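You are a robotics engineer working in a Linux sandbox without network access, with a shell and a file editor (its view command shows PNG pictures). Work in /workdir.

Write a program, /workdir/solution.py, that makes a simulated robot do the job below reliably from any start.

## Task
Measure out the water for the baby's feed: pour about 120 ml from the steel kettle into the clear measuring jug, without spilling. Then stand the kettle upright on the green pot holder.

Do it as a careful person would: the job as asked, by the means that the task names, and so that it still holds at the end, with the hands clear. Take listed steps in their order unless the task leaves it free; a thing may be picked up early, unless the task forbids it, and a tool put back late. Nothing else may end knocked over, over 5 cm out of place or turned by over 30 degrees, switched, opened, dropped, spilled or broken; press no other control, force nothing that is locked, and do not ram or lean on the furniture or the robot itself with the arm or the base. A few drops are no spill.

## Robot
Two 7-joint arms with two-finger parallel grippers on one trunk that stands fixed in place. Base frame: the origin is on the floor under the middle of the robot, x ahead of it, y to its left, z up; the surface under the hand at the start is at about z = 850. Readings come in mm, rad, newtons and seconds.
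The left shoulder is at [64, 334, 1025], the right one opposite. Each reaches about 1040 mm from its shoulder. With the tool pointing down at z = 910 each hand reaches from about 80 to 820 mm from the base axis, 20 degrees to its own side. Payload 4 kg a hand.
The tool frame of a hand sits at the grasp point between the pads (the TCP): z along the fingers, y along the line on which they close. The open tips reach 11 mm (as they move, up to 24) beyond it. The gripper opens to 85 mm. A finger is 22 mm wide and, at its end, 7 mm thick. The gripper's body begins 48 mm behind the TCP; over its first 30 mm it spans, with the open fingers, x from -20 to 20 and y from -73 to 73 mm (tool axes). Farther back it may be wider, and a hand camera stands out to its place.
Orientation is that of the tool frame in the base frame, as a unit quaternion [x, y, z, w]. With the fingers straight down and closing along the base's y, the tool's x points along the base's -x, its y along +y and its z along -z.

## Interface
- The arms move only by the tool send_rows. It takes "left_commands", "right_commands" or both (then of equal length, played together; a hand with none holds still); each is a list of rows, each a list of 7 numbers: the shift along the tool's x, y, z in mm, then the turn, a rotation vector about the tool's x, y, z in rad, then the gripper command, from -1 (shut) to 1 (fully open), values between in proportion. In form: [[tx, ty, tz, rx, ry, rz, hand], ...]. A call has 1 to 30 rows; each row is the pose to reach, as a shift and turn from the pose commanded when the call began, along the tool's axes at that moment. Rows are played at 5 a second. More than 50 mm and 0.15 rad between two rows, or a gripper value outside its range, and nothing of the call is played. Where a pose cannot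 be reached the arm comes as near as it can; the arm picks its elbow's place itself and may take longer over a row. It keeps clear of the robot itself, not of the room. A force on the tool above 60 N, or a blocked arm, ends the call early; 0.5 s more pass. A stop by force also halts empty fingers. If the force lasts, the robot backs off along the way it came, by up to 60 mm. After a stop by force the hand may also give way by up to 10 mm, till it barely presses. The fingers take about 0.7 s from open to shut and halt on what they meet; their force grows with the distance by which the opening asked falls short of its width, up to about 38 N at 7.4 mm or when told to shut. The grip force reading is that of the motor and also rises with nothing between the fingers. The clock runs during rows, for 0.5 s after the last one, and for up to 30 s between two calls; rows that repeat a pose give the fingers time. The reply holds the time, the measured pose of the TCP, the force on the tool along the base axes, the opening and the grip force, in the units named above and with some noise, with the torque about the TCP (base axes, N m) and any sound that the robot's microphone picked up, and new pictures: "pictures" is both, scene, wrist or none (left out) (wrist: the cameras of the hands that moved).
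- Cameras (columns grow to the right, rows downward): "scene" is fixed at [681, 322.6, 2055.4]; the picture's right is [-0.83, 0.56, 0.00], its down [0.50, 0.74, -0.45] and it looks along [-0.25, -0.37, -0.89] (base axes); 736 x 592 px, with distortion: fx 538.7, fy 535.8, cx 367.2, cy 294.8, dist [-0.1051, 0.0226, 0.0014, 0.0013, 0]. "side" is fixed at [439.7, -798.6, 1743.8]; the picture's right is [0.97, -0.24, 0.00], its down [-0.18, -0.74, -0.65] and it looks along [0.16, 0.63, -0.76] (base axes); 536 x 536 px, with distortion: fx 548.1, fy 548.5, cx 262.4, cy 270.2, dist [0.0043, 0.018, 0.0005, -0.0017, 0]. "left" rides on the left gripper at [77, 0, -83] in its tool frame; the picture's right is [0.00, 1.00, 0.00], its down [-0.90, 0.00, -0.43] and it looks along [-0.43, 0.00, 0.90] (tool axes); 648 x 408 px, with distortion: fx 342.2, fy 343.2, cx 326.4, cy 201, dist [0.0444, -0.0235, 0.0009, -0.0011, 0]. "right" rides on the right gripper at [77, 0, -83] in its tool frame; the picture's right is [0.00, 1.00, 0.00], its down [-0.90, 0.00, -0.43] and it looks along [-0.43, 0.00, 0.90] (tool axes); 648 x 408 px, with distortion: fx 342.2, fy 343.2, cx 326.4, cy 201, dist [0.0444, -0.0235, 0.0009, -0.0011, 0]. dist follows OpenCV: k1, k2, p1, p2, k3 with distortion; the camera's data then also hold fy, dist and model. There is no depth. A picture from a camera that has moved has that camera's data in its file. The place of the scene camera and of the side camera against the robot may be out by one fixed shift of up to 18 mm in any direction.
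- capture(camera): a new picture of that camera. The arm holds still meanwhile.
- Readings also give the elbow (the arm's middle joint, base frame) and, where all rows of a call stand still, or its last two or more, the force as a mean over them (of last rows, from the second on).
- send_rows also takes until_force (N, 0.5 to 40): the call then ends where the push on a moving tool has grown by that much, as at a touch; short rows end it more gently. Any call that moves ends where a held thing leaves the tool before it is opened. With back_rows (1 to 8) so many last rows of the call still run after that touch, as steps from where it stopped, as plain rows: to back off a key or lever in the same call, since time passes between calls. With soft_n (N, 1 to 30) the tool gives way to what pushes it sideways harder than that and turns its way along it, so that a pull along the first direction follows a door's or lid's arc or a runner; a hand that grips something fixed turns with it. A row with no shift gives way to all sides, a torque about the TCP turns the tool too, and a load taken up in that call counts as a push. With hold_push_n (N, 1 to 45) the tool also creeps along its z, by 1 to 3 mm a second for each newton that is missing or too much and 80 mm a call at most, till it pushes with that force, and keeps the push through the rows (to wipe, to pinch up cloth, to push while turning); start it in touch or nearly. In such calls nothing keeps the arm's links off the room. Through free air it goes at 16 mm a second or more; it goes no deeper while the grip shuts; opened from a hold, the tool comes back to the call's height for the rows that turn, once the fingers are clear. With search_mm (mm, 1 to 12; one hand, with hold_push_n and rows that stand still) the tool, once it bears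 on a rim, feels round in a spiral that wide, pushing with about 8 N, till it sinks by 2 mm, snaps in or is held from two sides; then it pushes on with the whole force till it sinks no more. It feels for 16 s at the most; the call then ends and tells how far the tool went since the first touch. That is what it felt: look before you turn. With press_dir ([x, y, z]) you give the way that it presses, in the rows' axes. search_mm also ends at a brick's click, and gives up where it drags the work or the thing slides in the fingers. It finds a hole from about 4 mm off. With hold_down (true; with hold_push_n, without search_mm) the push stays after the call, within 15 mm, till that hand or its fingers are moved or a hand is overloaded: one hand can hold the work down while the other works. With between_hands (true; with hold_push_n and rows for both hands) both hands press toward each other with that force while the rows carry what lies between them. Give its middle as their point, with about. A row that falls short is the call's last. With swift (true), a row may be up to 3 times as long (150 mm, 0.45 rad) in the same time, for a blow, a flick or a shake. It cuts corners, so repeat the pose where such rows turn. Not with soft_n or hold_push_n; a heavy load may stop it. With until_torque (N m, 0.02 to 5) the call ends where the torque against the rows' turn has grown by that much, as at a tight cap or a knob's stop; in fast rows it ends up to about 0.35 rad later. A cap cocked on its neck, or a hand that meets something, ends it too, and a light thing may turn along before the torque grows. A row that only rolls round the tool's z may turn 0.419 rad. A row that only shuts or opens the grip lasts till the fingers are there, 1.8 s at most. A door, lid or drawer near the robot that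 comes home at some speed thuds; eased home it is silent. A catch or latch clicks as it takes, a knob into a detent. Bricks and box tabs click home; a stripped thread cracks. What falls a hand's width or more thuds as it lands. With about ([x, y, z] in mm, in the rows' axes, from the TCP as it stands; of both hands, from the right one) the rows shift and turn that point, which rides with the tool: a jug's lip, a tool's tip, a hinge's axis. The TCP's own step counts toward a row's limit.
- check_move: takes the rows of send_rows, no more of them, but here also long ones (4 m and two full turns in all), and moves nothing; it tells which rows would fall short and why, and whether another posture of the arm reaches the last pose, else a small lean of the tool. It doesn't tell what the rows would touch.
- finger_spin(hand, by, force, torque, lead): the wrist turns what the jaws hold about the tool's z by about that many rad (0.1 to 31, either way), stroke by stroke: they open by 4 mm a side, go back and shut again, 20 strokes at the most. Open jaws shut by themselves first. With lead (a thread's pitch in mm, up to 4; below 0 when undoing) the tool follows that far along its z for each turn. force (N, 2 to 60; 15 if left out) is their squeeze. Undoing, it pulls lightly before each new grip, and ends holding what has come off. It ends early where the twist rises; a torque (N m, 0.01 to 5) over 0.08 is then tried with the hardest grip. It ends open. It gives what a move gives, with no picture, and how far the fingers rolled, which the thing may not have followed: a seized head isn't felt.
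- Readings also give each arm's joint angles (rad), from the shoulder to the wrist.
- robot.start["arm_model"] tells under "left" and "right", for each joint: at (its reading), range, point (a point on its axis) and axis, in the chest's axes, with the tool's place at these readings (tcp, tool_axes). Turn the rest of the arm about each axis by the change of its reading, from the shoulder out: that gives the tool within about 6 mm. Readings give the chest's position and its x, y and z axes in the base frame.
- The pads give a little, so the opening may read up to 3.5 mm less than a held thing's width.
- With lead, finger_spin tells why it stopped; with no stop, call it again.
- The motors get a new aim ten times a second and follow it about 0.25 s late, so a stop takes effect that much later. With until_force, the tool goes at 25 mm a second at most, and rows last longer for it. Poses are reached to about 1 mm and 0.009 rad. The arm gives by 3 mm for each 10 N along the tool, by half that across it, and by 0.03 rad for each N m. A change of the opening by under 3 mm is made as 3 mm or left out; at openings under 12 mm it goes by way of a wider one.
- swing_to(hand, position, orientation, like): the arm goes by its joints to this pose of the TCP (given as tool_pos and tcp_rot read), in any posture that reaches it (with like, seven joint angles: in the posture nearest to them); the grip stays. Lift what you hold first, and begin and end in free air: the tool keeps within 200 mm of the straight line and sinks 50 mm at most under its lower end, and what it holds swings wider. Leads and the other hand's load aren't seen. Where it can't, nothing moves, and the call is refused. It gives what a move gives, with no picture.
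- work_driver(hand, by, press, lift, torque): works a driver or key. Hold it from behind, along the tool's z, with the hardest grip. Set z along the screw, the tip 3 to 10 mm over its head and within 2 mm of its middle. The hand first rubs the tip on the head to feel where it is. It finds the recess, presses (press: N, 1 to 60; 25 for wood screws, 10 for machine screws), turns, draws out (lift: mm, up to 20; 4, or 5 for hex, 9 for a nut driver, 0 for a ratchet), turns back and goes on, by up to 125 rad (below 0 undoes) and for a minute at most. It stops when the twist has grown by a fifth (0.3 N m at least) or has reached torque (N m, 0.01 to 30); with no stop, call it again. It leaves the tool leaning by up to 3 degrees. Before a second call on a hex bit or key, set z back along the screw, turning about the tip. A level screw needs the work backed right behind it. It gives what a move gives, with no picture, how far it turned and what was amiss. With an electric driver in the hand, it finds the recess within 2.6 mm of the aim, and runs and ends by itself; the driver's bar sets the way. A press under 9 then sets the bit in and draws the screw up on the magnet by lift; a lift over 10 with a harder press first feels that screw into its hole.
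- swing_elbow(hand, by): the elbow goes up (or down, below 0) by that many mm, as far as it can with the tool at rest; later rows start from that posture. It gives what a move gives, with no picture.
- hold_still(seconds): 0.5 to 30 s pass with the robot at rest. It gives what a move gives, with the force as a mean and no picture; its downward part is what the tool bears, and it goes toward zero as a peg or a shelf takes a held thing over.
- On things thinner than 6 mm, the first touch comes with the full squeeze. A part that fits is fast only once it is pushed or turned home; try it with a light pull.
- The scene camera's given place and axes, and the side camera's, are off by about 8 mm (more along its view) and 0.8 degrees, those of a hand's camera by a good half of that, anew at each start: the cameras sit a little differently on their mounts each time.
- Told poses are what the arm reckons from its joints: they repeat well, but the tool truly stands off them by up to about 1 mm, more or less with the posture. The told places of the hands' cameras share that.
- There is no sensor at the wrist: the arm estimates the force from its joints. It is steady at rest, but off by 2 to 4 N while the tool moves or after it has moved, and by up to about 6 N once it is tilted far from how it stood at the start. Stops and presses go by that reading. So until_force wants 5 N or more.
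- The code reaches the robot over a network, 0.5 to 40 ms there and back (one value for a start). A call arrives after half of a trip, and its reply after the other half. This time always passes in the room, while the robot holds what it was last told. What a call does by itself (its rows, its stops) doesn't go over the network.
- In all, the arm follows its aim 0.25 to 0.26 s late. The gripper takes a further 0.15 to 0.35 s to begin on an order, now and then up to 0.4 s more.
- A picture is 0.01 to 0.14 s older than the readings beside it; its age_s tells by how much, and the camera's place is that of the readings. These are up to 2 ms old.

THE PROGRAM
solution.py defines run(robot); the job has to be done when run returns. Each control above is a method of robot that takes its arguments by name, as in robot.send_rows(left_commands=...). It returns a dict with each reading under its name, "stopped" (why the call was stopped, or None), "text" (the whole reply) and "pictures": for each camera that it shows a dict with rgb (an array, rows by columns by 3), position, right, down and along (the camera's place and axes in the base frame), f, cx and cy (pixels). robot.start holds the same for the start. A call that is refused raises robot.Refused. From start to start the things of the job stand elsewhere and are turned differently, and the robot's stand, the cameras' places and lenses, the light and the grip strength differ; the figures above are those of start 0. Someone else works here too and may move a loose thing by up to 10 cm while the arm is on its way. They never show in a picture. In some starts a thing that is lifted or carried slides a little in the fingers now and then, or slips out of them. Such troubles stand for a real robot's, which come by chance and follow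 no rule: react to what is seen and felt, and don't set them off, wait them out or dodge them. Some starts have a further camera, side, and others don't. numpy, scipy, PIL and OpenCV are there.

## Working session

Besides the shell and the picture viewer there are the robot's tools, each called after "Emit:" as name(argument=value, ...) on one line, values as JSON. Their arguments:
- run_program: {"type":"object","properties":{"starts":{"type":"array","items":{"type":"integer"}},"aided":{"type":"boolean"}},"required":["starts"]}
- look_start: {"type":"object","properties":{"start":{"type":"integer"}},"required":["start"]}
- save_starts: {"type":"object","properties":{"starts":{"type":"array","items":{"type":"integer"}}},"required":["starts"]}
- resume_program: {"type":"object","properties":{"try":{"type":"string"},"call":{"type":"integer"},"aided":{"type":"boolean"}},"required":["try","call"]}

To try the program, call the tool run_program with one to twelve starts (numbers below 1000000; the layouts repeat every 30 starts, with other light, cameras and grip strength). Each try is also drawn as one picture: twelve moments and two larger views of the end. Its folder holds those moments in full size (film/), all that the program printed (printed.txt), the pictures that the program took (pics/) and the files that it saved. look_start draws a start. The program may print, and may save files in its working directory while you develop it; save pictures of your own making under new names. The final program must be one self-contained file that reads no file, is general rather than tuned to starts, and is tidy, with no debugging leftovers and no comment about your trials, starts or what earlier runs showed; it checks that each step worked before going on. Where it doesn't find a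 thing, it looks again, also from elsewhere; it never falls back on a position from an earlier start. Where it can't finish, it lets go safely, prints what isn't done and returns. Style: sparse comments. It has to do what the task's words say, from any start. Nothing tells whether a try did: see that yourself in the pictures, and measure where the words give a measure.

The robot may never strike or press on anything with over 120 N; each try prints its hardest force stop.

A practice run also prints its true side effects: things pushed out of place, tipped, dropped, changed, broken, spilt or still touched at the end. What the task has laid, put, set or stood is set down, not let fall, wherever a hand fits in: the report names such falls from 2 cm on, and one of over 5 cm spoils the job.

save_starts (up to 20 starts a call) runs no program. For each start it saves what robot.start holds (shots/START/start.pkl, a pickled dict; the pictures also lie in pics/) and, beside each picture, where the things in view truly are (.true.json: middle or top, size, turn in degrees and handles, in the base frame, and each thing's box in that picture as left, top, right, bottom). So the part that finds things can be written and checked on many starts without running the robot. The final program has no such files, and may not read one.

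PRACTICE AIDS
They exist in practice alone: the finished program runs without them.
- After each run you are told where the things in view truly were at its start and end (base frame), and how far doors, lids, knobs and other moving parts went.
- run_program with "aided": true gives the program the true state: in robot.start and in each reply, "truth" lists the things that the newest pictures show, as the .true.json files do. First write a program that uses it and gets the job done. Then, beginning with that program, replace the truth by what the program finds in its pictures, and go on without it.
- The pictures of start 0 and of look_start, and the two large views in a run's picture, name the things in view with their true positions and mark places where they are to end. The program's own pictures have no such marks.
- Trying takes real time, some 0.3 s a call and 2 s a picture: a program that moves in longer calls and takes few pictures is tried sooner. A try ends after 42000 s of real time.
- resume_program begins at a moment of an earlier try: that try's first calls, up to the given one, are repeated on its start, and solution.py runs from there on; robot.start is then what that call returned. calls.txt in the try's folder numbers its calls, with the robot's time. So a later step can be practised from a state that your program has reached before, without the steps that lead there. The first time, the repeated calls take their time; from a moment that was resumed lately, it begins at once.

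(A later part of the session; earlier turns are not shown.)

Emit:
run_program(starts=[31,36,38,43,46,52,55,57], aided=true)

```text
start 31: the program ran to its end; ended at 328 s after 245 calls; force stops 0; side effects: none; picture: runs/021_start31/film.png
truly, at the start (base frame, mm): electric kettle middle [869.0, -300.0, 946.0], turned -102.0 degrees; measuring jug middle [566.0, -147.0, 922.0], turned -150.0 degrees; pot holder middle [613.0, 480.0, 856.0], turned 128.0 degrees
truly, at the end (base frame, mm): electric kettle middle [644.0, 474.0, 956.0], turned -30.0 degrees; measuring jug middle [566.0, -147.0, 922.0], turned -150.0 degrees; pot holder middle [612.0, 482.0, 856.0], turned 129.0 degrees; kitchen scale tare button middle [345.0, -684.0, 869.0], slid to -0.0 (shut 0.0, open 2.0); kettle lid middle [622.0, 488.0, 1045.0], turned to -0.0 degrees (shut 0.0, open 80.0); kitchen scale middle [400.0, -770.0, 859.0], turned 180.0 degrees; tea towel middle [119.0, -792.0, 869.0], its own corners [[84.0, -684.0, 851.0], [16.0, -801.0, 851.0], [277.0, -794.0, 851.0], [177.0, -764.0, 873.0]], 20% lying open; timer dial middle [260.0, -950.0, 898.0], turned to 0.0 degrees (shut 0.0, open 355.0)
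truly, parts that move: kitchen scale tare button slides from 0 (shut) to 2 (open) mm: -0 at the start, -0 to -0 on the way, -0 at the end; timer dial turns from 0 (shut) to 355 (open) degrees: 0 at the start, 0 to 0 on the way, 0 at the end; kettle lid turns from 0 (shut) to 80 (open) degrees: -0 at the start, -0 to -0 on the way, -0 at the end; kettle switch turns from 0 (shut) to 12 (open) degrees: 0 at the start, 0 to 0 on the way, 0 at the end; left socket switch turns from -7 (shut) to 7 (open) degrees: -7 at the start, -7 to -7 on the way, -7 at the end; right socket switch turns from -7 (shut) to 7 (open) degrees: -7 at the start, -7 to -7 on the way, -7 at the end
track 0.78 tilt 0.0 gap 27.1 seen rot [1 1 0] lip [ 1 -4 8] foot [-3 0 6] | true rot [ 0 0 -1] lip [2 0 2] foot [2 0 1] grip [0. 0. 0.] 0.9s
279.4 #208 > put_on_holder
279.4 #210   track 0.80 tilt -1.2 gap 27.1 seen rot [0 0 0] lip [0 0 0] foot [0 0 0] | true rot [-1 -1 -1] lip [ 1 4 -7] foot [ 5 0 -5] grip [ 1.  2. -4.] 0.8s
284.5 #212   travel put_on_holder left 75 ('0.0', [622.37, 493.33, 5.76]) 0.2s
284.5 #212   travel put_on_holder right 0 None 0.0s
286.1 #214   find locate 736 0.33 holder [621. 487.] 127 err [ 0.  1. -1.] 0.1s
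286.1 #215   find locate 536 0.60 holder [618. 488.] 38 err [-3.  2.  0.] 0.1s
287.7 #217   find locate 536 0.60 holder [618. 488.] 38 err [-2.  2.  0.] 0.1s
287.7 #217 > land 12.0
287.7 #219   track 0.72 tilt 0.0 gap 27.1 seen rot [-1 -1 0] lip [-2 -2 1] foot [ 1 -4 3] | true rot [-1 -1 0] lip [ 2 3 -5] foot [ 4 -1 -4] grip [ 1.  2. -4.] 0.9s
290.9 #222   track 0.76 tilt -0.0 gap 27.1 seen rot [-1 -1 1] lip [-2 -1 2] foot [ 0 -3 3] | true rot [-2 0 -1] lip [ 3 4 -6] foot [ 4 -2 -5] grip [ 1.  2. -4.] 0.8s
292.6 #224   find locate 736 0.41 holder [621. 485.] -48 err [ 0. -1.  4.] 0.1s
292.6 #225   find locate 536 0.59 holder [617. 487.] 38 err [-3.  1. -0.] 0.1s
293.9 #226   weigh 7.8 foot 37
297.7 #226 STOP send_rows stopped in row 16 (left hand): the force on the tool changed by as much as was asked; the commanded pose now lies on the row's line, as far along as t
298.8 #228   weigh 6.5 foot 13
300.1 #228 STOP send_rows stopped in row 4 (left hand): the force on the tool changed by as much as was asked; the commanded pose now lies on the row's line, as far along as th
301.1 #230   weigh 5.1 foot 15
302.6 #230 STOP send_rows stopped in row 4 (left hand): the force on the tool changed by as much as was asked; the commanded pose now lies on the row's line, as far along as th
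303.6 #232   weigh 6.4 foot 17
305.0 #232 STOP send_rows stopped in row 4 (left hand): the force on the tool changed by as much as was asked; the commanded pose now lies on the row's line, as far along as th
306.1 #234   weigh 4.8 foot 17
313.2 #237 > search kettle 12.0
322.1 #240   travel search left 302 ('0.0', None) 0.1s
322.1 #241   find locate 648 0.44 kettle [620. 485.] -22 err [-0. -2.  8.] 1.0s
324.5 #243   find locate 648 0.46 kettle [620. 485.] -22 err [-1. -2.  8.] 1.0s
324.5 #244   find locate 648 0.49 holder [614. 489.] -53 err [-5.  2. -2.] 0.1s
328.0 #245   travel rest left 1 ('0.0', None) 0.0s
Poured about 117 ml.
328.0 #245 calls 246 cpu 67

start 36: the program ran to its end; ended at 310 s after 218 calls; force stops 0; side effects: none; picture: runs/021_start36/film.png
truly, at the start (base frame, mm): electric kettle middle [854.0, -172.0, 946.0], turned -23.0 degrees; measuring jug middle [622.0, 94.0, 922.0], turned 26.0 degrees; pot holder middle [567.0, 331.0, 856.0], turned -3.0 degrees; kitchen scale tare button middle [345.0, -684.0, 869.0], slid to -0.0 (shut 0.0, open 2.0); kitchen scale middle [400.0, -770.0, 859.0], turned 180.0 degrees
truly, at the end (base frame, mm): electric kettle middle [582.0, 339.0, 957.0], turned 62.0 degrees; measuring jug middle [622.0, 94.0, 922.0], turned 26.0 degrees; pot holder middle [569.0, 331.0, 856.0], turned -3.0 degrees; kitchen scale tare button middle [345.0, -684.0, 869.0], slid to -0.0 (shut 0.0, open 2.0); kitchen scale middle [400.0, -770.0, 859.0], turned 180.0 degrees; kettle switch middle [618.0, 409.0, 1050.0], turned to 0.0 degrees (shut 0.0, open 12.0); tea towel middle [119.0, -792.0, 869.0], its own corners [[84.0, -684.0, 851.0], [16.0, -801.0, 851.0], [277.0, -794.0, 851.0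], [177.0, -764.0, 873.0]], 20% lying open; kettle lid middle [567.0, 315.0, 1045.0], turned to -0.0 degrees (shut 0.0, open 80.0); timer dial middle [260.0, -950.0, 898.0], turned to 0.0 degrees (shut 0.0, open 355.0)
truly, parts that move: kitchen scale tare button slides from 0 (shut) to 2 (open) mm: -0 at the start, -0 to -0 on the way, -0 at the end; timer dial turns from 0 (shut) to 355 (open) degrees: 0 at the start, 0 to 0 on the way, 0 at the end; kettle lid turns from 0 (shut) to 80 (open) degrees: -0 at the start, -0 to -0 on the way, -0 at the end; kettle switch turns from 0 (shut) to 12 (open) degrees: 0 at the start, 0 to 0 on the way, 0 at the end
21.2 seen rot [ 0 0 -1] lip [1 3 0] foot [1 2 1] | true rot [ 0 0 -1] lip [ 0 0 -2] foot [ 0 -1 -1] grip [-2. -6.  5.] 1.3s
232.0 #167   READ 133 ml at 62.4
243.0 #174   READ 0 ml at 1.2
243.0 #174 > put_on_holder
248.7 #176   travel rest right 1 ('0.0', None) 0.1s
248.7 #178   track 0.75 tilt 1.2 gap 30.0 seen rot [3 4 2] lip [ 8 -12 18] foot [-5 0 13] | true rot [3 5 3] lip [ 6 -16 12] foot [-9 -3 6] grip [-2. -6.  5.] 0.8s
258.3 #182   travel put_on_holder left 59 ('0.0', [562.98, 323.23, 1.05]) 0.3s
261.2 #183   travel put_on_holder right 135 ('1.2', None) 0.1s
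262.7 #185   find locate 648 0.92 holder [568. 316.] -3 err [ 1. -5.  0.] 0.1s
264.4 #187   find locate 648 0.91 holder [567. 316.] 177 err [ 1. -5. -0.] 0.1s
264.4 #187 > land 12.0
264.4 #190   track 0.67 tilt 1.9 gap 31.2 seen rot [ 1 -1 -2] lip [-1 5 0] foot [1 4 1] | true rot [1 1 0] lip [-2 -1 -6] foot [-4 1 -6] grip [-4. -4.  2.] 1.3s
268.2 #194   track 0.60 tilt 0.0 gap 31.2 seen rot [ 1 1 -2] lip [-3 4 -3] foot [-4 3 -4] | true rot [1 1 0] lip [-2 -2 -5] foot [-4 2 -6] grip [-4. -4.  2.] 1.3s
270.6 #196   find locate 648 0.54 holder [568. 316.] 87 err [ 1. -5. -0.] 0.1s
271.9 #197   weigh 13.1 foot 37
275.3 #197 STOP send_rows stopped in row 14 (left hand): the force on the tool changed by as much as was asked; the commanded pose now lies on the row's line, as far along as t
276.4 #199   weigh 9.6 foot 15
277.7 #199 STOP send_rows stopped in row 4 (left hand): the force on the tool changed by as much as was asked; the commanded pose now lies on the row's line, as far along as th
278.8 #201   weigh 11.1 foot 15
280.1 #201 STOP send_rows stopped in row 4 (left hand): the force on the tool changed by as much as was asked; the commanded pose now lies on the row's line, as far along as th
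281.2 #203   weigh 9.9 foot 15
282.4 #203 STOP send_rows stopped in row 4 (left hand): the force on the tool changed by as much as was asked; the commanded pose now lies on the row's line, as far along as th
283.6 #205   weigh 9.7 foot 15
294.2 #209   travel rest right 1 ('0.0', None) 0.0s
294.2 #209 > search kettle 12.0
296.9 #210   travel search left 318 ('0.0', None) 0.1s
296.9 #211   find locate 648 0.43 kettle [570. 316.] 57 err [ 1.  1. -5.] 1.0s
296.9 #212   find locate 648 0.44 holder [570. 325.] -94 err [ 1.  4. -1.] 0.1s
299.6 #214   find locate 648 0.44 holder [570. 326.] 176 err [ 1.  4. -1.] 0.1s
310.5 #218   travel rest left 1 ('0.0', None) 0.1s
Poured about 133 ml.
310.5 #218 calls 219 cpu 74

start 38: the program ran to its end; ended at 360 s after 260 calls; force stops 0; side effects: none; picture: runs/021_start38/film.png
truly, at the start (base frame, mm): electric kettle middle [899.0, -300.0, 946.0], turned -85.0 degrees; measuring jug middle [619.0, 19.0, 922.0], turned -103.0 degrees; pot holder middle [654.0, 350.0, 856.0], turned -130.0 degrees; kitchen scale tare button middle [395.0, -684.0, 869.0], slid to -0.0 (shut 0.0, open 2.0); kitchen scale middle [450.0, -770.0, 859.0], turned 180.0 degrees; tea towel middle [169.0, -792.0, 869.0], its own corners [[134.0, -684.0, 851.0], [66.0, -801.0, 851.0], [327.0, -794.0, 851.0], [227.0, -764.0, 873.0]], 20% lying open
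truly, at the end (base frame, mm): electric kettle middle [621.0, 335.0, 957.0], turned -151.0 degrees; measuring jug middle [619.0, 19.0, 922.0], turned -103.0 degrees; pot holder middle [657.0, 349.0, 856.0], turned -129.0 degrees; kitchen scale tare button middle [395.0, -684.0, 869.0], slid to -0.0 (shut 0.0, open 2.0); kitchen scale middle [450.0, -770.0, 859.0], turned 180.0 degrees; tea towel middle [169.0, -792.0, 869.0], its own corners [[134.0, -684.0, 851.0], [66.0, -801.0, 851.0], [327.0, -794.0, 851.0], [227.0, -764.0, 873.0]], 20% lying open; kettle switch middle [550.0, 298.0, 1048.0], turned to 0.0 degrees (shut 0.0, open 12.0); timer dial middle [310.0, -950.0, 898.0], turned to 0.0 degrees (shut 0.0, open 355.0)
truly, parts that move: kitchen scale tare button slides from 0 (shut) to 2 (open) mm: -0 at the start, -0 to -0 on the way, -0 at the end; timer dial turns from 0 (shut) to 355 (open) degrees: 0 at the start, 0 to 0 on the way, 0 at the end; kettle lid turns from 0 (shut) to 80 (open) degrees: -0 at the start, -0 to -0 on the way, -0 at the end; kettle switch turns from 0 (shut) to 12 (open) degrees: 0 at the start, 0 to 0 on the way, 0 at the end
arks 536 0.78 kettle [ 633. -291.] -166 err [ 2. -1.  1.] 0.3s
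287.6 #211   shut 26.2 43.3
294.6 #216   track 0.82 tilt -0.0 gap 26.2 seen rot [0 2 1] lip [ 0 -2 6] foot [-5 -1 4] | true rot [0 1 0] lip [ 2 -3 4] foot [ 0 -2 3] grip [0. 0. 0.] 0.9s
294.6 #216 > put_on_holder
294.6 #218   track 0.80 tilt -0.0 gap 26.2 seen rot [0 2 2] lip [ 0 -2 6] foot [-6 0 4] | true rot [1 1 0] lip [ 3 -3 4] foot [1 0 3] grip [0. 0. 0.] 0.9s
304.6 #222   travel put_on_holder left 43 ('0.0', [644.12, 361.55, 3.67]) 0.2s
309.6 #224   travel put_on_holder right 80 ('1.1', None) 0.0s
311.1 #226   find locate 648 0.85 holder [645. 352.] 140 err [-2. -4.  0.] 0.1s
312.7 #228   find locate 648 0.86 holder [645. 352.] 140 err [-2. -4.  0.] 0.1s
312.7 #228 > land 12.0
312.7 #231   track 0.67 tilt -4.5 gap 24.3 seen rot [-2 2 2] lip [ 3 -4 5] foot [-5 -9 3] | true rot [-2 1 1] lip [ 3 -1 0] foot [ 0 -6 -1] grip [0. 0. 0.] 1.5s
316.5 #235   track 0.74 tilt 0.0 gap 24.3 seen rot [ 1 -1 0] lip [-1 -1 -3] foot [ 3 1 -2] | true rot [ 0 -1 -1] lip [ 1 3 -5] foot [ 5 3 -3] grip [1. 1. 3.] 1.4s
318.9 #237   find locate 648 0.48 holder [646. 351.] 51 err [-1. -6.  1.] 0.1s
320.1 #238   weigh 10.1 foot 37
323.9 #238 STOP send_rows stopped in row 16 (left hand): the force on the tool changed by as much as was asked; the commanded pose now lies on the row's line, as far along as t
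325.0 #240   weigh 6.5 foot 12
326.3 #240 STOP send_rows stopped in row 4 (left hand): the force on the tool changed by as much as was asked; the commanded pose now lies on the row's line, as far along as th
327.4 #242   weigh 7.4 foot 15
328.6 #242 STOP send_rows stopped in row 4 (left hand): the force on the tool changed by as much as was asked; the commanded pose now lies on the row's line, as far along as th
329.8 #244   weigh 7.8 foot 15
330.9 #244 STOP send_rows stopped in row 3 (left hand): the force on the tool changed by as much as was asked; the commanded pose now lies on the row's line, as far along as th
332.0 #246   weigh 7.0 foot 15
344.2 #251   travel rest right 1 ('0.0', None) 0.0s
344.2 #251 > search kettle 12.0
346.9 #252   travel search left 294 ('0.0', None) 0.0s
346.9 #253   find locate 648 0.68 kettle [646. 351.] -152 err [ 1.  2. -1.] 1.0s
346.9 #254   find locate 648 0.50 holder [650. 362.] -38 err [1. 7. 1.] 0.1s
349.5 #256   find locate 648 0.51 holder [650. 362.] -130 err [ 0.  7. -1.] 0.1s
360.1 #260   travel rest left 1 ('0.0', None) 0.0s
Poured about 117 ml.
360.1 #260 calls 261 cpu 73

start 43: the program ran to its end; ended at 310 s after 232 calls; force stops 0; side effects: none; picture: runs/021_start43/film.png
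truly, at the start (base frame, mm): electric kettle middle [713.0, -289.0, 946.0], turned -130.0 degrees; measuring jug middle [313.0, -147.0, 922.0], turned -87.0 degrees; pot holder middle [405.0, 319.0, 856.0], turned -177.0 degrees; milk powder jar middle [565.0, 152.0, 897.0], turned -90.0 degrees; measuring scoop middle [586.0, 149.0, 891.0], turned 179.0 degrees; jar lid middle [531.0, 61.0, 857.0], turned -90.0 degrees; baby bottle middle [550.0, -27.0, 896.0], turned -115.0 degrees; kitchen scale tare button middle [95.0, -784.0, 869.0], slid to -0.0 (shut 0.0, open 2.0)
truly, at the end (base frame, mm): electric kettle middle [422.0, 314.0, 957.0], turned -47.0 degrees; measuring jug middle [313.0, -147.0, 922.0], turned -87.0 degrees; pot holder middle [403.0, 322.0, 856.0], turned -177.0 degrees; kettle lid middle [406.0, 335.0, 1045.0], turned to -0.0 degrees (shut 0.0, open 80.0); onion end middle [412.0, 710.0, 868.0], turned -20.0 degrees; lemon peel middle [495.0, 710.0, 868.0], turned -65.0 degrees; chopping board middle [468.0, 737.0, 856.0], turned -88.0 degrees; kettle switch middle [479.0, 256.0, 1047.0], turned to 0.0 degrees (shut 0.0, open 12.0); kitchen scale tare button middle [95.0, -784.0, 869.0], slid to -0.0 (shut 0.0, open 2.0); kitchen scale middle [150.0, -870.0, 859.0], turned 180.0 degrees
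truly, parts that move: kitchen scale tare button slides from 0 (shut) to 2 (open) mm: -0 at the start, -0 to -0 on the way, -0 at the end; kettle switch turns from 0 (shut) to 12 (open) degrees: 0 at the start, 0 to 0 on the way, 0 at the end; kettle lid turns from 0 (shut) to 80 (open) degrees: -0 at the start, -0 to -0 on the way, -0 at the end; right socket switch turns from -7 (shut) to 7 (open) degrees: -7 at the start, -7 to -7 on the way, -7 at the end; left socket switch turns from -7 (shut) to 7 (open) degrees: -7 at the start, -7 to -7 on the way, -7 at the end
 2 -1] | true rot [ 0 -1 -3] lip [4 7 0] foot [4 2 2] grip [1. 9. 3.] 1.4s
232.7 #181   READ 115 ml at 69.2
241.4 #187   READ 115 ml at 0.0
241.4 #187 > put_on_holder
246.3 #189   travel rest left 1 ('0.0', None) 0.0s
246.3 #191   track 0.86 tilt 0.0 gap 22.3 seen rot [ 0 -2 -2] lip [-1 2 -4] foot [ 5 -1 -1] | true rot [ 0 -2 -2] lip [ 0  5 -10] foot [ 7 2 -6] grip [1. 9. 3.] 1.0s
253.6 #194 REFUSED swing_to it found no way there; nothing moved
253.6 #194   SWING right it found no way there; nothing moved
257.0 #196   travel put_on_holder right 25 ('0.5', [403.43, 332.27, 5.5]) 0.3s
261.0 #198   travel put_on_holder left 151 ('0.9', None) 0.1s
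262.6 #200   find locate 648 0.88 holder [401. 331.] -87 err [-4.  3.  0.] 0.1s
262.6 #200 > land 12.0
262.6 #203   track 0.64 tilt 2.6 gap 23.2 seen rot [ 0 0 -3] lip [0 6 4] foot [-1 3 3] | true rot [ 1 -1 -4] lip [ 1 8 -4] foot [ 3 6 -3] grip [1. 9. 3.] 1.3s
266.4 #207   track 0.71 tilt 5.1 gap 25.5 seen rot [ 1 1 -2] lip [ 1 7 -1] foot [-1 8 -2] | true rot [ 1 0 -2] lip [ 3 8 -3] foot [ 2 8 -3] grip [ 1. 13.  0.] 1.3s
268.8 #209   find locate 648 0.55 holder [400. 332.] -87 err [-5.  4. -0.] 0.1s
270.1 #210   weigh 9.7 foot 37
274.0 #210 STOP send_rows stopped in row 17 (right hand): the force on the tool changed by as much as was asked; the commanded pose now lies on the row's line, as far along as 
275.1 #212   weigh 6.9 foot 12
276.5 #212 STOP send_rows stopped in row 4 (right hand): the force on the tool changed by as much as was asked; the commanded pose now lies on the row's line, as far along as t
277.6 #214   weigh 5.1 foot 13
279.0 #214 STOP send_rows stopped in row 4 (right hand): the force on the tool changed by as much as was asked; the commanded pose now lies on the row's line, as far along as t
280.1 #216   weigh 6.1 foot 14
281.5 #216 STOP send_rows stopped in row 4 (right hand): the force on the tool changed by as much as was asked; the commanded pose now lies on the row's line, as far along as t
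282.7 #218   weigh 6.3 foot 14
295.1 #223   travel rest left 1 ('0.0', None) 0.0s
295.1 #223 > search kettle 12.0
298.4 #224   travel search right 170 ('0.0', None) 0.0s
298.4 #225   find locate 648 0.58 kettle [408. 335.] -48 err [ 4.  1. -1.] 1.0s
300.9 #227   find locate 648 0.56 kettle [408. 335.] -48 err [ 4.  0. -1.] 0.9s
300.9 #228   find locate 648 0.45 holder [405. 330.] 93 err [ 2. -1. -0.] 0.1s
310.3 #231   travel rest right 1 ('0.0', None) 0.0s
Poured about 115 ml.
310.3 #231 calls 232 cpu 71

start 46: the program ran to its end; ended at 286 s after 219 calls; force stops 0; side effects: none; picture: runs/021_start46/film.png
truly, at the start (base frame, mm): electric kettle middle [446.0, -923.0, 946.0], turned -121.0 degrees; measuring jug middle [414.0, -406.0, 922.0], turned -162.0 degrees; pot holder middle [787.0, -175.0, 856.0], turned -91.0 degrees
truly, at the end (base frame, mm): electric kettle middle [767.0, -207.0, 957.0], turned -106.0 degrees; measuring jug middle [414.0, -406.0, 922.0], turned -162.0 degrees; pot holder middle [789.0, -175.0, 856.0], turned -91.0 degrees; baby bottle middle [582.0, -550.0, 896.0], turned -160.0 degrees; baby bottle hood middle [601.0, -631.0, 884.0], turned -115.0 degrees; teal teat ring middle [601.0, -631.0, 877.0], turned -115.0 degrees
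truly, parts that move: kettle lid turns from 0 (shut) to 80 (open) degrees: -0 at the start, -0 to -0 on the way, -0 at the end; kettle switch turns from 0 (shut) to 12 (open) degrees: 0 at the start, 0 to 0 on the way, 0 at the end; right socket switch turns from -7 (shut) to 7 (open) degrees: -7 at the start, -7 to -7 on the way, -7 at the end; left socket switch turns from -7 (shut) to 7 (open) degrees: -7 at the start, -7 to -7 on the way, -7 at the end; sink light switch turns from -7 (shut) to 7 (open) degrees: -7 at the start, -7 to -7 on the way, -7 at the end
[-2 -1 1] lip [ 6 -5 2] foot [ 6 -10  4] grip [ 3. -1. -2.] 1.2s
198.2 #164   READ 113 ml at 69.5
198.2 #166   track 0.45 tilt 69.5 gap 21.1 seen rot [-1 0 0] lip [1 1 3] foot [ 1 -2 4] | true rot [-2 -1 0] lip [ 6 -4 2] foot [ 6 -9 4] grip [ 3. -1. -2.] 1.3s
207.5 #171   READ 124 ml at 69.6
215.7 #177   READ 122 ml at -0.0
215.7 #177 > put_on_holder
222.9 #179   travel rest left 1 ('0.0', None) 0.0s
222.9 #181   track 0.57 tilt -0.0 gap 21.1 seen rot [-3 -2 1] lip [-1 0 -6] foot [ 5 -8 -3] | true rot [-2 -2 1] lip [ 2 -6 -11] foot [ 9 -10 -8] grip [ 3. -1. -2.] 1.0s
237.2 #187   travel put_on_holder right 98 ('0.0', [772.92, -169.98, 4.45]) 0.2s
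241.7 #189   travel put_on_holder left 40 ('1.1', None) 0.1s
243.2 #191   find locate 648 0.91 holder [ 773. -175.] -91 err [-4. -0.  0.] 0.1s
243.2 #191 > land 12.0
243.2 #194   track 0.61 tilt 3.9 gap 22.1 seen rot [0 0 1] lip [ 0 -6 6] foot [ 1 -4 7] | true rot [0 2 0] lip [ 6 -5 2] foot [ 0 -4 -1] grip [ 2. -0. -3.] 1.4s
247.8 #198   track 0.50 tilt -0.0 gap 22.1 seen rot [-1 2 0] lip [ 0 -1 2] foot [-6 -4 -1] | true rot [-1 2 -1] lip [ 7 2 -5] foot [ 0 -3 -8] grip [  2.   2. -11.] 1.4s
250.2 #200   find locate 648 0.52 holder [ 773. -173.] 88 err [-4.  2. -1.] 0.1s
251.4 #201   weigh 9.1 foot 37
254.7 #201 STOP send_rows stopped in row 14 (right hand): the force on the tool changed by as much as was asked; the commanded pose now lies on the row's line, as far along as 
255.8 #203   weigh 6.5 foot 18
257.2 #203 STOP send_rows stopped in row 4 (right hand): the force on the tool changed by as much as was asked; the commanded pose now lies on the row's line, as far along as t
258.3 #205   weigh 6.3 foot 16
259.7 #205 STOP send_rows stopped in row 4 (right hand): the force on the tool changed by as much as was asked; the commanded pose now lies on the row's line, as far along as t
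260.8 #207   weigh 4.6 foot 17
262.1 #207 STOP send_rows stopped in row 4 (right hand): the force on the tool changed by as much as was asked; the commanded pose now lies on the row's line, as far along as t
263.2 #209   weigh 2.7 foot 16
276.0 #214   travel rest left 1 ('0.0', None) 0.0s
276.0 #214 > search kettle 12.0
278.2 #215   travel search right 223 ('0.0', None) 0.0s
278.2 #216   find locate 648 0.58 kettle [ 775. -177.] -107 err [ 1.  3. -1.] 1.0s
278.2 #217   find locate 648 0.53 holder [ 778. -170.] -90 err [-2.  5.  1.] 0.1s
285.6 #219   travel rest right 1 ('0.0', None) 0.0s
Poured about 124 ml.
285.6 #219 calls 220 cpu 68

start 52: the program ran to its end; ended at 288 s after 220 calls; force stops 0; side effects: kettle is still touched; picture: runs/021_start52/film.png
truly, at the start (base frame, mm): electric kettle middle [632.0, -187.0, 946.0], turned 116.0 degrees; measuring jug middle [688.0, 84.0, 922.0], turned -109.0 degrees; pot holder middle [634.0, 438.0, 856.0], turned -123.0 degrees; kitchen scale tare button middle [395.0, -734.0, 869.0], slid to -0.0 (shut 0.0, open 2.0); kettle switch middle [597.0, -115.0, 1038.0], turned to 0.0 degrees (shut 0.0, open 12.0)
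truly, at the end (base frame, mm): electric kettle middle [559.0, 173.0, 1125.0], turned 152.0 degrees; measuring jug middle [688.0, 84.0, 922.0], turned -109.0 degrees; pot holder middle [634.0, 438.0, 856.0], turned -123.0 degrees; kettle switch middle [491.0, 212.0, 1218.0], turned to 0.0 degrees (shut 0.0, open 12.0); kettle lid middle [584.0, 161.0, 1212.0], turned to -0.0 degrees (shut 0.0, open 80.0)
truly, parts that move: kitchen scale tare button slides from 0 (shut) to 2 (open) mm: -0 at the start, -0 to -0 on the way, -0 at the end; kettle switch turns from 0 (shut) to 12 (open) degrees: 0 at the start, 0 to 0 on the way, 0 at the end; kettle lid turns from 0 (shut) to 80 (open) degrees: -0 at the start, -0 to -0 on the way, -0 at the end
  travel put_aside right 354 None 2.1s
Trouble: there is no place to stand the kettle.
231.6 #184 > back_off
239.9 #188 > put_on_holder
239.9 #190   track 0.79 tilt 0.0 gap 22.8 seen rot [1 0 2] lip [ 1 -5 -1] foot [ 0 0 -1] | true rot [ 1 -1 2] lip [-2 -4 -3] foot [ 0 2 -2] grip [-3.  1.  6.] 0.9s
239.9 #190   travel put_on_holder right 0 None 0.0s
239.9 #190 > put_aside
239.9 #190   staging_legs 354 2.0 0.8s
239.9 #190   travel put_aside right 354 None 2.1s
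Trouble: there is no place to stand the kettle.
239.9 #190 > back_off
248.2 #194 > put_on_holder
248.2 #196   track 0.79 tilt 0.0 gap 22.8 seen rot [1 0 2] lip [ 1 -5 -1] foot [ 0 1 -1] | true rot [ 1 -1 2] lip [-2 -4 -3] foot [ 0 2 -2] grip [-3.  1.  6.] 0.9s
248.2 #196   travel put_on_holder right 0 None 0.0s
248.2 #196 > put_aside
248.2 #196   staging_legs 354 2.0 0.8s
248.2 #196   travel put_aside right 354 None 2.1s
Trouble: there is no place to stand the kettle.
248.2 #196 > back_off
256.4 #200 > put_on_holder
256.4 #202   track 0.79 tilt 0.0 gap 22.8 seen rot [1 0 2] lip [ 1 -5 -1] foot [ 0 1 -1] | true rot [ 1 -1 2] lip [-2 -4 -3] foot [ 0 2 -2] grip [-3.  1.  6.] 1.0s
256.4 #202   travel put_on_holder right 0 None 0.0s
256.4 #202 > put_aside
256.4 #202   staging_legs 354 2.0 0.8s
256.4 #202   travel put_aside right 354 None 2.1s
Trouble: there is no place to stand the kettle.
256.4 #202 > back_off
264.7 #206 > put_on_holder
264.7 #208   track 0.79 tilt 0.0 gap 22.8 seen rot [1 0 1] lip [ 1 -5 -1] foot [ 1 0 -1] | true rot [ 1 -1 2] lip [-2 -4 -3] foot [ 0 3 -2] grip [-3.  1.  6.] 1.0s
264.7 #208   travel put_on_holder right 0 None 0.0s
264.7 #208 > put_aside
264.7 #208   staging_legs 354 2.0 0.8s
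264.7 #208   travel put_aside right 354 None 2.1s
Trouble: there is no place to stand the kettle.
264.7 #208 > give_up
264.7 #208 > back_off
273.1 #212 > put_aside
273.1 #212   staging_legs 354 2.0 0.7s
273.1 #212   travel put_aside right 354 None 2.0s
Trouble: there is no place to stand the kettle.
273.1 #212 > give_up
273.1 #212 > back_off
280.2 #216 > put_aside
280.2 #216   staging_legs 354 2.0 0.7s
280.2 #216   travel put_aside right 354 None 2.1s
Trouble: there is no place to stand the kettle.
280.2 #216 > give_up
280.2 #216 > back_off
287.5 #220 > put_aside
287.5 #220   staging_legs 354 2.0 0.8s
287.5 #220   travel put_aside right 354 None 2.1s
Trouble: there is no place to stand the kettle.
Not done: the kettle does not stand on the pot holder.
Poured about 120 ml.
287.5 #220 calls 221 cpu 99

start 55: the program ran to its end; ended at 753 s after 405 calls; force stops 0; side effects: kettle tipped; spilled 356 ml or g; kettle was dropped, not set down; something was spilt; picture: runs/021_start55/film.png
truly, at the start (base frame, mm): electric kettle middle [952.0, -193.0, 946.0], turned -121.0 degrees; measuring jug middle [564.0, -21.0, 922.0], turned -12.0 degrees; pot holder middle [612.0, 476.0, 856.0], turned -65.0 degrees; kitchen scale tare button middle [345.0, -684.0, 869.0], slid to -0.0 (shut 0.0, open 2.0); kitchen scale middle [400.0, -770.0, 859.0], turned 180.0 degrees
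truly, at the end (base frame, mm): electric kettle middle [158.0, -449.0, 61.0], turned -66.0 degrees; measuring jug middle [564.0, -21.0, 922.0], turned -12.0 degrees; pot holder middle [612.0, 476.0, 856.0], turned -65.0 degrees; kitchen scale tare button middle [345.0, -684.0, 869.0], slid to -0.0 (shut 0.0, open 2.0); kitchen scale middle [400.0, -770.0, 859.0], turned 180.0 degrees; tea towel middle [120.0, -792.0, 869.0], its own corners [[84.0, -684.0, 851.0], [16.0, -801.0, 851.0], [277.0, -794.0, 851.0], [177.0, -763.0, 873.0]], 20% lying open; timer dial middle [260.0, -950.0, 898.0], turned to 0.0 degrees (shut 0.0, open 355.0)
truly, parts that move: kitchen scale tare button slides from 0 (shut) to 2 (open) mm: -0 at the start, -0 to -0 on the way, -0 at the end; timer dial turns from 0 (shut) to 355 (open) degrees: 0 at the start, 0 to 0 on the way, 0 at the end; kettle lid turns from 0 (shut) to 80 (open) degrees: -0 at the start, -0 to -0 on the way, -0 at the end; kettle switch turns from 0 (shut) to 12 (open) degrees: 0 at the start, 0 to 0 on the way, 0 at the end; right socket switch turns from -7 (shut) to 7 (open) degrees: -7 at the start, -7 to -7 on the way, -7 at the end; left socket switch turns from -7 (shut) to 7 (open) degrees: -7 at the start, -7 to -7 on the way, -7 at the end
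0.15 kettle [ 414. -135.] 1 err [267. 289.  67.] 0.4s
684.8 #371   find spot 536 0.12 kettle [579.  58.] -173 err [ 433.  482. -107.] 0.4s
684.8 #371   find spot 736 0.23 kettle [ 566. 1175.] 6 err [ 419. 1599.   72.] 3.0s
684.8 #371   find spot 536 0.22 kettle [581. 640.] -175 err [ 434. 1064. -109.] 1.8s
684.8 #371   find spot 736 0.80 jug [551. -19.] -12 err [ 1. -1.  0.] 0.3s
684.8 #371 > search holder
694.8 #372   travel search left 327 ('0.0', None) 0.1s
694.8 #373   find locate 648 0.68 holder [601. 474.] -154 err [-2.  2.  1.] 0.1s
694.8 #373 > search jug
698.0 #374   travel search left 298 ('0.0', None) 0.1s
698.0 #375   find locate 648 0.89 jug [551. -19.] -13 err [ 1. -1. -1.] 0.8s
698.0 #375 > search kettle
700.4 #376   travel search left 311 ('0.0', None) 0.1s
700.4 #377   find locate 648 0.15 kettle [ 576. -169.] -175 err [ 430.  255. -109.] 1.0s
704.0 #378   travel rest left 1 ('0.0', None) 0.0s
704.0 #380   find spot 736 0.15 kettle [436. -89.] -55 err [289. 335.  11.] 0.4s
704.0 #380   find spot 536 0.11 kettle [579.  58.] -173 err [ 433.  481. -107.] 0.3s
704.0 #380   find spot 736 0.24 kettle [ 243. -379.] -2 err [96. 44. 64.] 2.7s
704.0 #380   find spot 536 0.22 kettle [1124.  983.] 140 err [ 978. 1407. -154.] 1.5s
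713.0 #382   travel search left 305 ('0.1', None) 0.1s
713.0 #383   find locate 648 0.13 kettle [757.  30.] 76 err [610. 454. 142.] 1.0s
719.0 #385   travel rest left 1 ('0.0', None) 0.0s
721.1 #386   travel search right 409 ('0.1', None) 0.1s
721.1 #387   find locate 648 0.24 kettle [ 436. -464.] 149 err [ 289.  -41. -145.] 1.0s
724.1 #388   travel rest right 1 ('0.0', None) 0.0s
726.4 #389   travel search left 425 ('0.0', None) 0.1s
726.4 #390   find locate 648 0.13 kettle [121. 304.] 19 err [-26. 728.  85.] 1.1s
729.5 #391   travel rest left 1 ('0.0', None) 0.0s
734.5 #393   travel search right 225 ('0.0', None) 0.1s
734.5 #394   find locate 648 0.14 kettle [807.  81.] -70 err [660. 505.  -4.] 1.1s
737.8 #395   travel search right 179 ('0.1', None) 0.1s
737.8 #396   find locate 648 0.14 kettle [794.  13.] 135 err [ 647.  437. -159.] 1.0s
740.8 #397   travel search right 144 ('0.0', None) 0.1s
740.8 #398   find locate 648 0.16 kettle [761. 234.] 80 err [614. 658. 146.] 1.1s
Trouble: the kettle cannot be found.
740.8 #398 > give_up
740.8 #398 > back_off
753.1 #405   travel rest right 1 ('0.0', None) 0.0s
Not done: the kettle does not stand on the pot holder.
Not done as asked: poured about 0 ml.
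753.1 #405 calls 406 cpu 215

start 57: the program ran to its end; ended at 282 s after 223 calls; force stops 0; side effects: none; picture: runs/021_start57/film.png
truly, at the start (base frame, mm): electric kettle middle [778.0, -315.0, 946.0], turned 175.0 degrees; measuring jug middle [423.0, -193.0, 922.0], turned -170.0 degrees; pot holder middle [487.0, 286.0, 856.0], turned -12.0 degrees; kitchen scale tare button middle [195.0, -784.0, 869.0], slid to -0.0 (shut 0.0, open 2.0); kitchen scale middle [250.0, -870.0, 859.0], turned 180.0 degrees
truly, at the end (base frame, mm): electric kettle middle [461.0, 263.0, 956.0], turned -151.0 degrees; measuring jug middle [423.0, -193.0, 922.0], turned -170.0 degrees; pot holder middle [490.0, 295.0, 856.0], turned -12.0 degrees; kitchen scale tare button middle [195.0, -784.0, 869.0], slid to -0.0 (shut 0.0, open 2.0); onion end middle [512.0, 710.0, 868.0], turned -20.0 degrees; kettle lid middle [484.0, 275.0, 1045.0], turned to -0.0 degrees (shut 0.0, open 80.0); kitchen scale middle [250.0, -870.0, 859.0], turned 180.0 degrees; kettle switch middle [390.0, 223.0, 1047.0], turned to 0.0 degrees (shut 0.0, open 12.0); chopping board middle [568.0, 737.0, 856.0], turned -88.0 degrees; lemon peel middle [595.0, 710.0, 868.0], turned -65.0 degrees
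truly, parts that move: kitchen scale tare button slides from 0 (shut) to 2 (open) mm: -0 at the start, -0 to -0 on the way, -0 at the end; kettle switch turns from 0 (shut) to 12 (open) degrees: 0 at the start, 0 to 0 on the way, 0 at the end; kettle lid turns from 0 (shut) to 80 (open) degrees: -0 at the start, -0 to -0 on the way, -0 at the end
s
187.0 #160   READ 66 ml at 70.0
187.0 #162   track 0.62 tilt 70.0 gap 21.1 seen rot [0 1 0] lip [-2 -2 1] foot [-2 0 -2] | true rot [0 1 3] lip [-1 -5 2] foot [ 0 -2 0] grip [ 0. -0.  3.] 1.4s
196.5 #167   READ 91 ml at 71.1
196.5 #169   track 0.61 tilt 71.1 gap 21.1 seen rot [0 1 0] lip [-3 -1 1] foot [-3 -1 -3] | true rot [-1 1 3] lip [-1 -5 2] foot [-1 -3 0] grip [ 0. -0.  3.] 1.3s
206.1 #174   READ 113 ml at 72.1
206.1 #176   track 0.61 tilt 72.1 gap 21.1 seen rot [0 1 0] lip [-3 -1 1] foot [-3 -1 -4] | true rot [-1 1 3] lip [-2 -4 3] foot [-1 -4 0] grip [ 0. -0.  3.] 1.5s
215.8 #181   READ 120 ml at 71.9
224.5 #187   READ 119 ml at 0.1
224.5 #187 > put_on_holder
229.7 #189   travel rest left 1 ('0.0', None) 0.0s
229.7 #191   track 0.85 tilt 0.1 gap 22.0 seen rot [4 1 4] lip [ 3 -16  8] foot [-1 3 7] | true rot [4 1 4] lip [ 3 -14  0] foot [ 0 3 -1] grip [ 0. -0.  3.] 0.9s
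241.9 #196   travel put_on_holder right 27 ('0.1', [486.27, 277.78, 3.67]) 0.2s
244.4 #197   travel put_on_holder left 163 ('1.2', None) 0.0s
245.9 #199   find locate 648 0.77 holder [484. 281.] 78 err [-1.  4.  0.] 0.1s
245.9 #199 > land 12.0
245.9 #202   track 0.69 tilt 11.9 gap 26.7 seen rot [3 7 1] lip [ 4 -18 14] foot [-16 -6  2] | true rot [5 6 1] lip [ 7 -14  4] foot [-10  1 -5] grip [-1. -3. -1.] 1.4s
249.7 #206   track 0.82 tilt -0.0 gap 26.7 seen rot [ 1 -1 0] lip [-1 -1 -8] foot [ 1 3 -7] | true rot [ 2 -1 -1] lip [ 2  4 -10] foot [ 6 9 -9] grip [ 1.  5. 10.] 1.5s
252.1 #208   find locate 648 0.54 holder [484. 279.] -102 err [-1.  3.  0.] 0.1s
253.3 #209   weigh 10.2 foot 29
256.9 #209 MOVED pot holder [487.0, 286.0, 856.0] -12.0 [490.0, 295.0, 856.0] -12.0 send_rows
256.9 #209 STOP send_rows stopped in row 15 (right hand): the force on the tool changed by as much as was asked; the commanded pose now lies on the row's line, as far along as 
258.0 #211   weigh 8.4 foot 10
259.3 #211 STOP send_rows stopped in row 4 (right hand): the force on the tool changed by as much as was asked; the commanded pose now lies on the row's line, as far along as t
260.4 #213   weigh 4.7 foot 13
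271.1 #217   travel rest left 1 ('0.0', None) 0.0s
271.1 #217 > search kettle 12.0
273.0 #218   travel search right 189 ('0.0', None) 0.0s
273.0 #219   find locate 648 0.66 kettle [486. 279.] -151 err [ 1.  3. -0.] 1.0s
273.0 #220   find locate 648 0.17 holder [482. 254.] 70 err [ -6. -32.  -8.] 0.1s
282.0 #223   travel rest right 1 ('0.0', None) 0.0s
Poured about 120 ml.
282.0 #223 calls 224 cpu 71
```

```bash
cd /workdir; sed -n '1,/Trouble/p' runs/021_start55/printed.txt | grep -v 'find \(spot\|marks\)' | cut -c1-220; grep -n -A12 -m1 Trouble runs/021_start55/printed.txt | cut -c1-200; grep -c seed /tmp/rand.txt
```

```text
0.0 #0 > orient
16.2 #5   travel rest right 1 ('0.0', None) 0.0s
25.5 #8   travel rest left 1 ('0.0', None) 0.0s
25.5 #10 > search holder
30.0 #11   travel search left 346 ('0.0', None) 0.0s
30.0 #12   find locate 648 0.69 holder [601. 475.] 116 err [-2.  3.  1.] 0.1s
31.6 #14   find locate 648 0.70 holder [601. 474.] -154 err [-2.  2.  1.] 0.1s
31.6 #14 > search jug
34.4 #15   travel search left 299 ('0.0', None) 0.0s
34.4 #16   find locate 648 0.90 jug [551. -19.] -13 err [ 1. -1. -1.] 0.7s
36.6 #18   find locate 648 0.89 jug [551. -19.] -13 err [ 1. -1. -1.] 0.7s
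36.6 #18 > search kettle
40.1 #19   travel search left 140 ('0.0', None) 0.0s
40.1 #20   find locate 648 0.79 kettle [ 970. -170.] -120 err [ 4. -1.  1.] 0.8s
42.5 #22   find locate 648 0.80 kettle [ 970. -170.] -120 err [ 4. -1.  1.] 0.9s
48.3 #24   travel rest left 1 ('0.0', None) 0.0s
48.3 #26   correction 3 [10.  -6.7  2. ] [ 0.5  0.7 -0.2]
48.3 #26   correction 3 [ 2.3  8.  -2.6] [-0.   0.   0.2]
48.3 #28 > take_kettle
48.3 #28   plan_grasp 0 99.0 2.3s
48.3 #28 > tow_kettle
48.3 #28   plan_tow 0 99.0 3.0s
Trouble: no hand can take the kettle where it stands.
44:Trouble: no hand can take the kettle where it stands.
45-48.3 #28 > back_off
46-62.6 #33 > orient
47-62.6 #35   find spot 736 0.87 holder [601. 474.] -154 err [-2.  2.  1.] 0.1s
48-62.6 #35   find spot 736 0.80 kettle [ 969. -170.] -121 err [ 3. -1. -0.] 0.3s
49-62.6 #35   find spot 736 0.81 jug [550. -18.] -12 err [ 0. -0.  0.] 0.3s
50-62.6 #35 > search holder
51-67.2 #36   travel search left 327 ('0.0', None) 0.0s
52-67.2 #37   find locate 648 0.67 holder [604. 468.] 116 err [ 1. -4.  1.] 0.1s
53-68.9 #39   find locate 648 0.68 holder [601. 474.] 116 err [-2.  2.  1.] 0.1s
54-70.5 #41   find locate 648 0.68 holder [601. 474.] 116 err [-2.  2.  1.] 0.1s
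55-70.5 #41 > search jug
56-73.2 #42   travel search left 298 ('0.0', None) 0.1s
120
```

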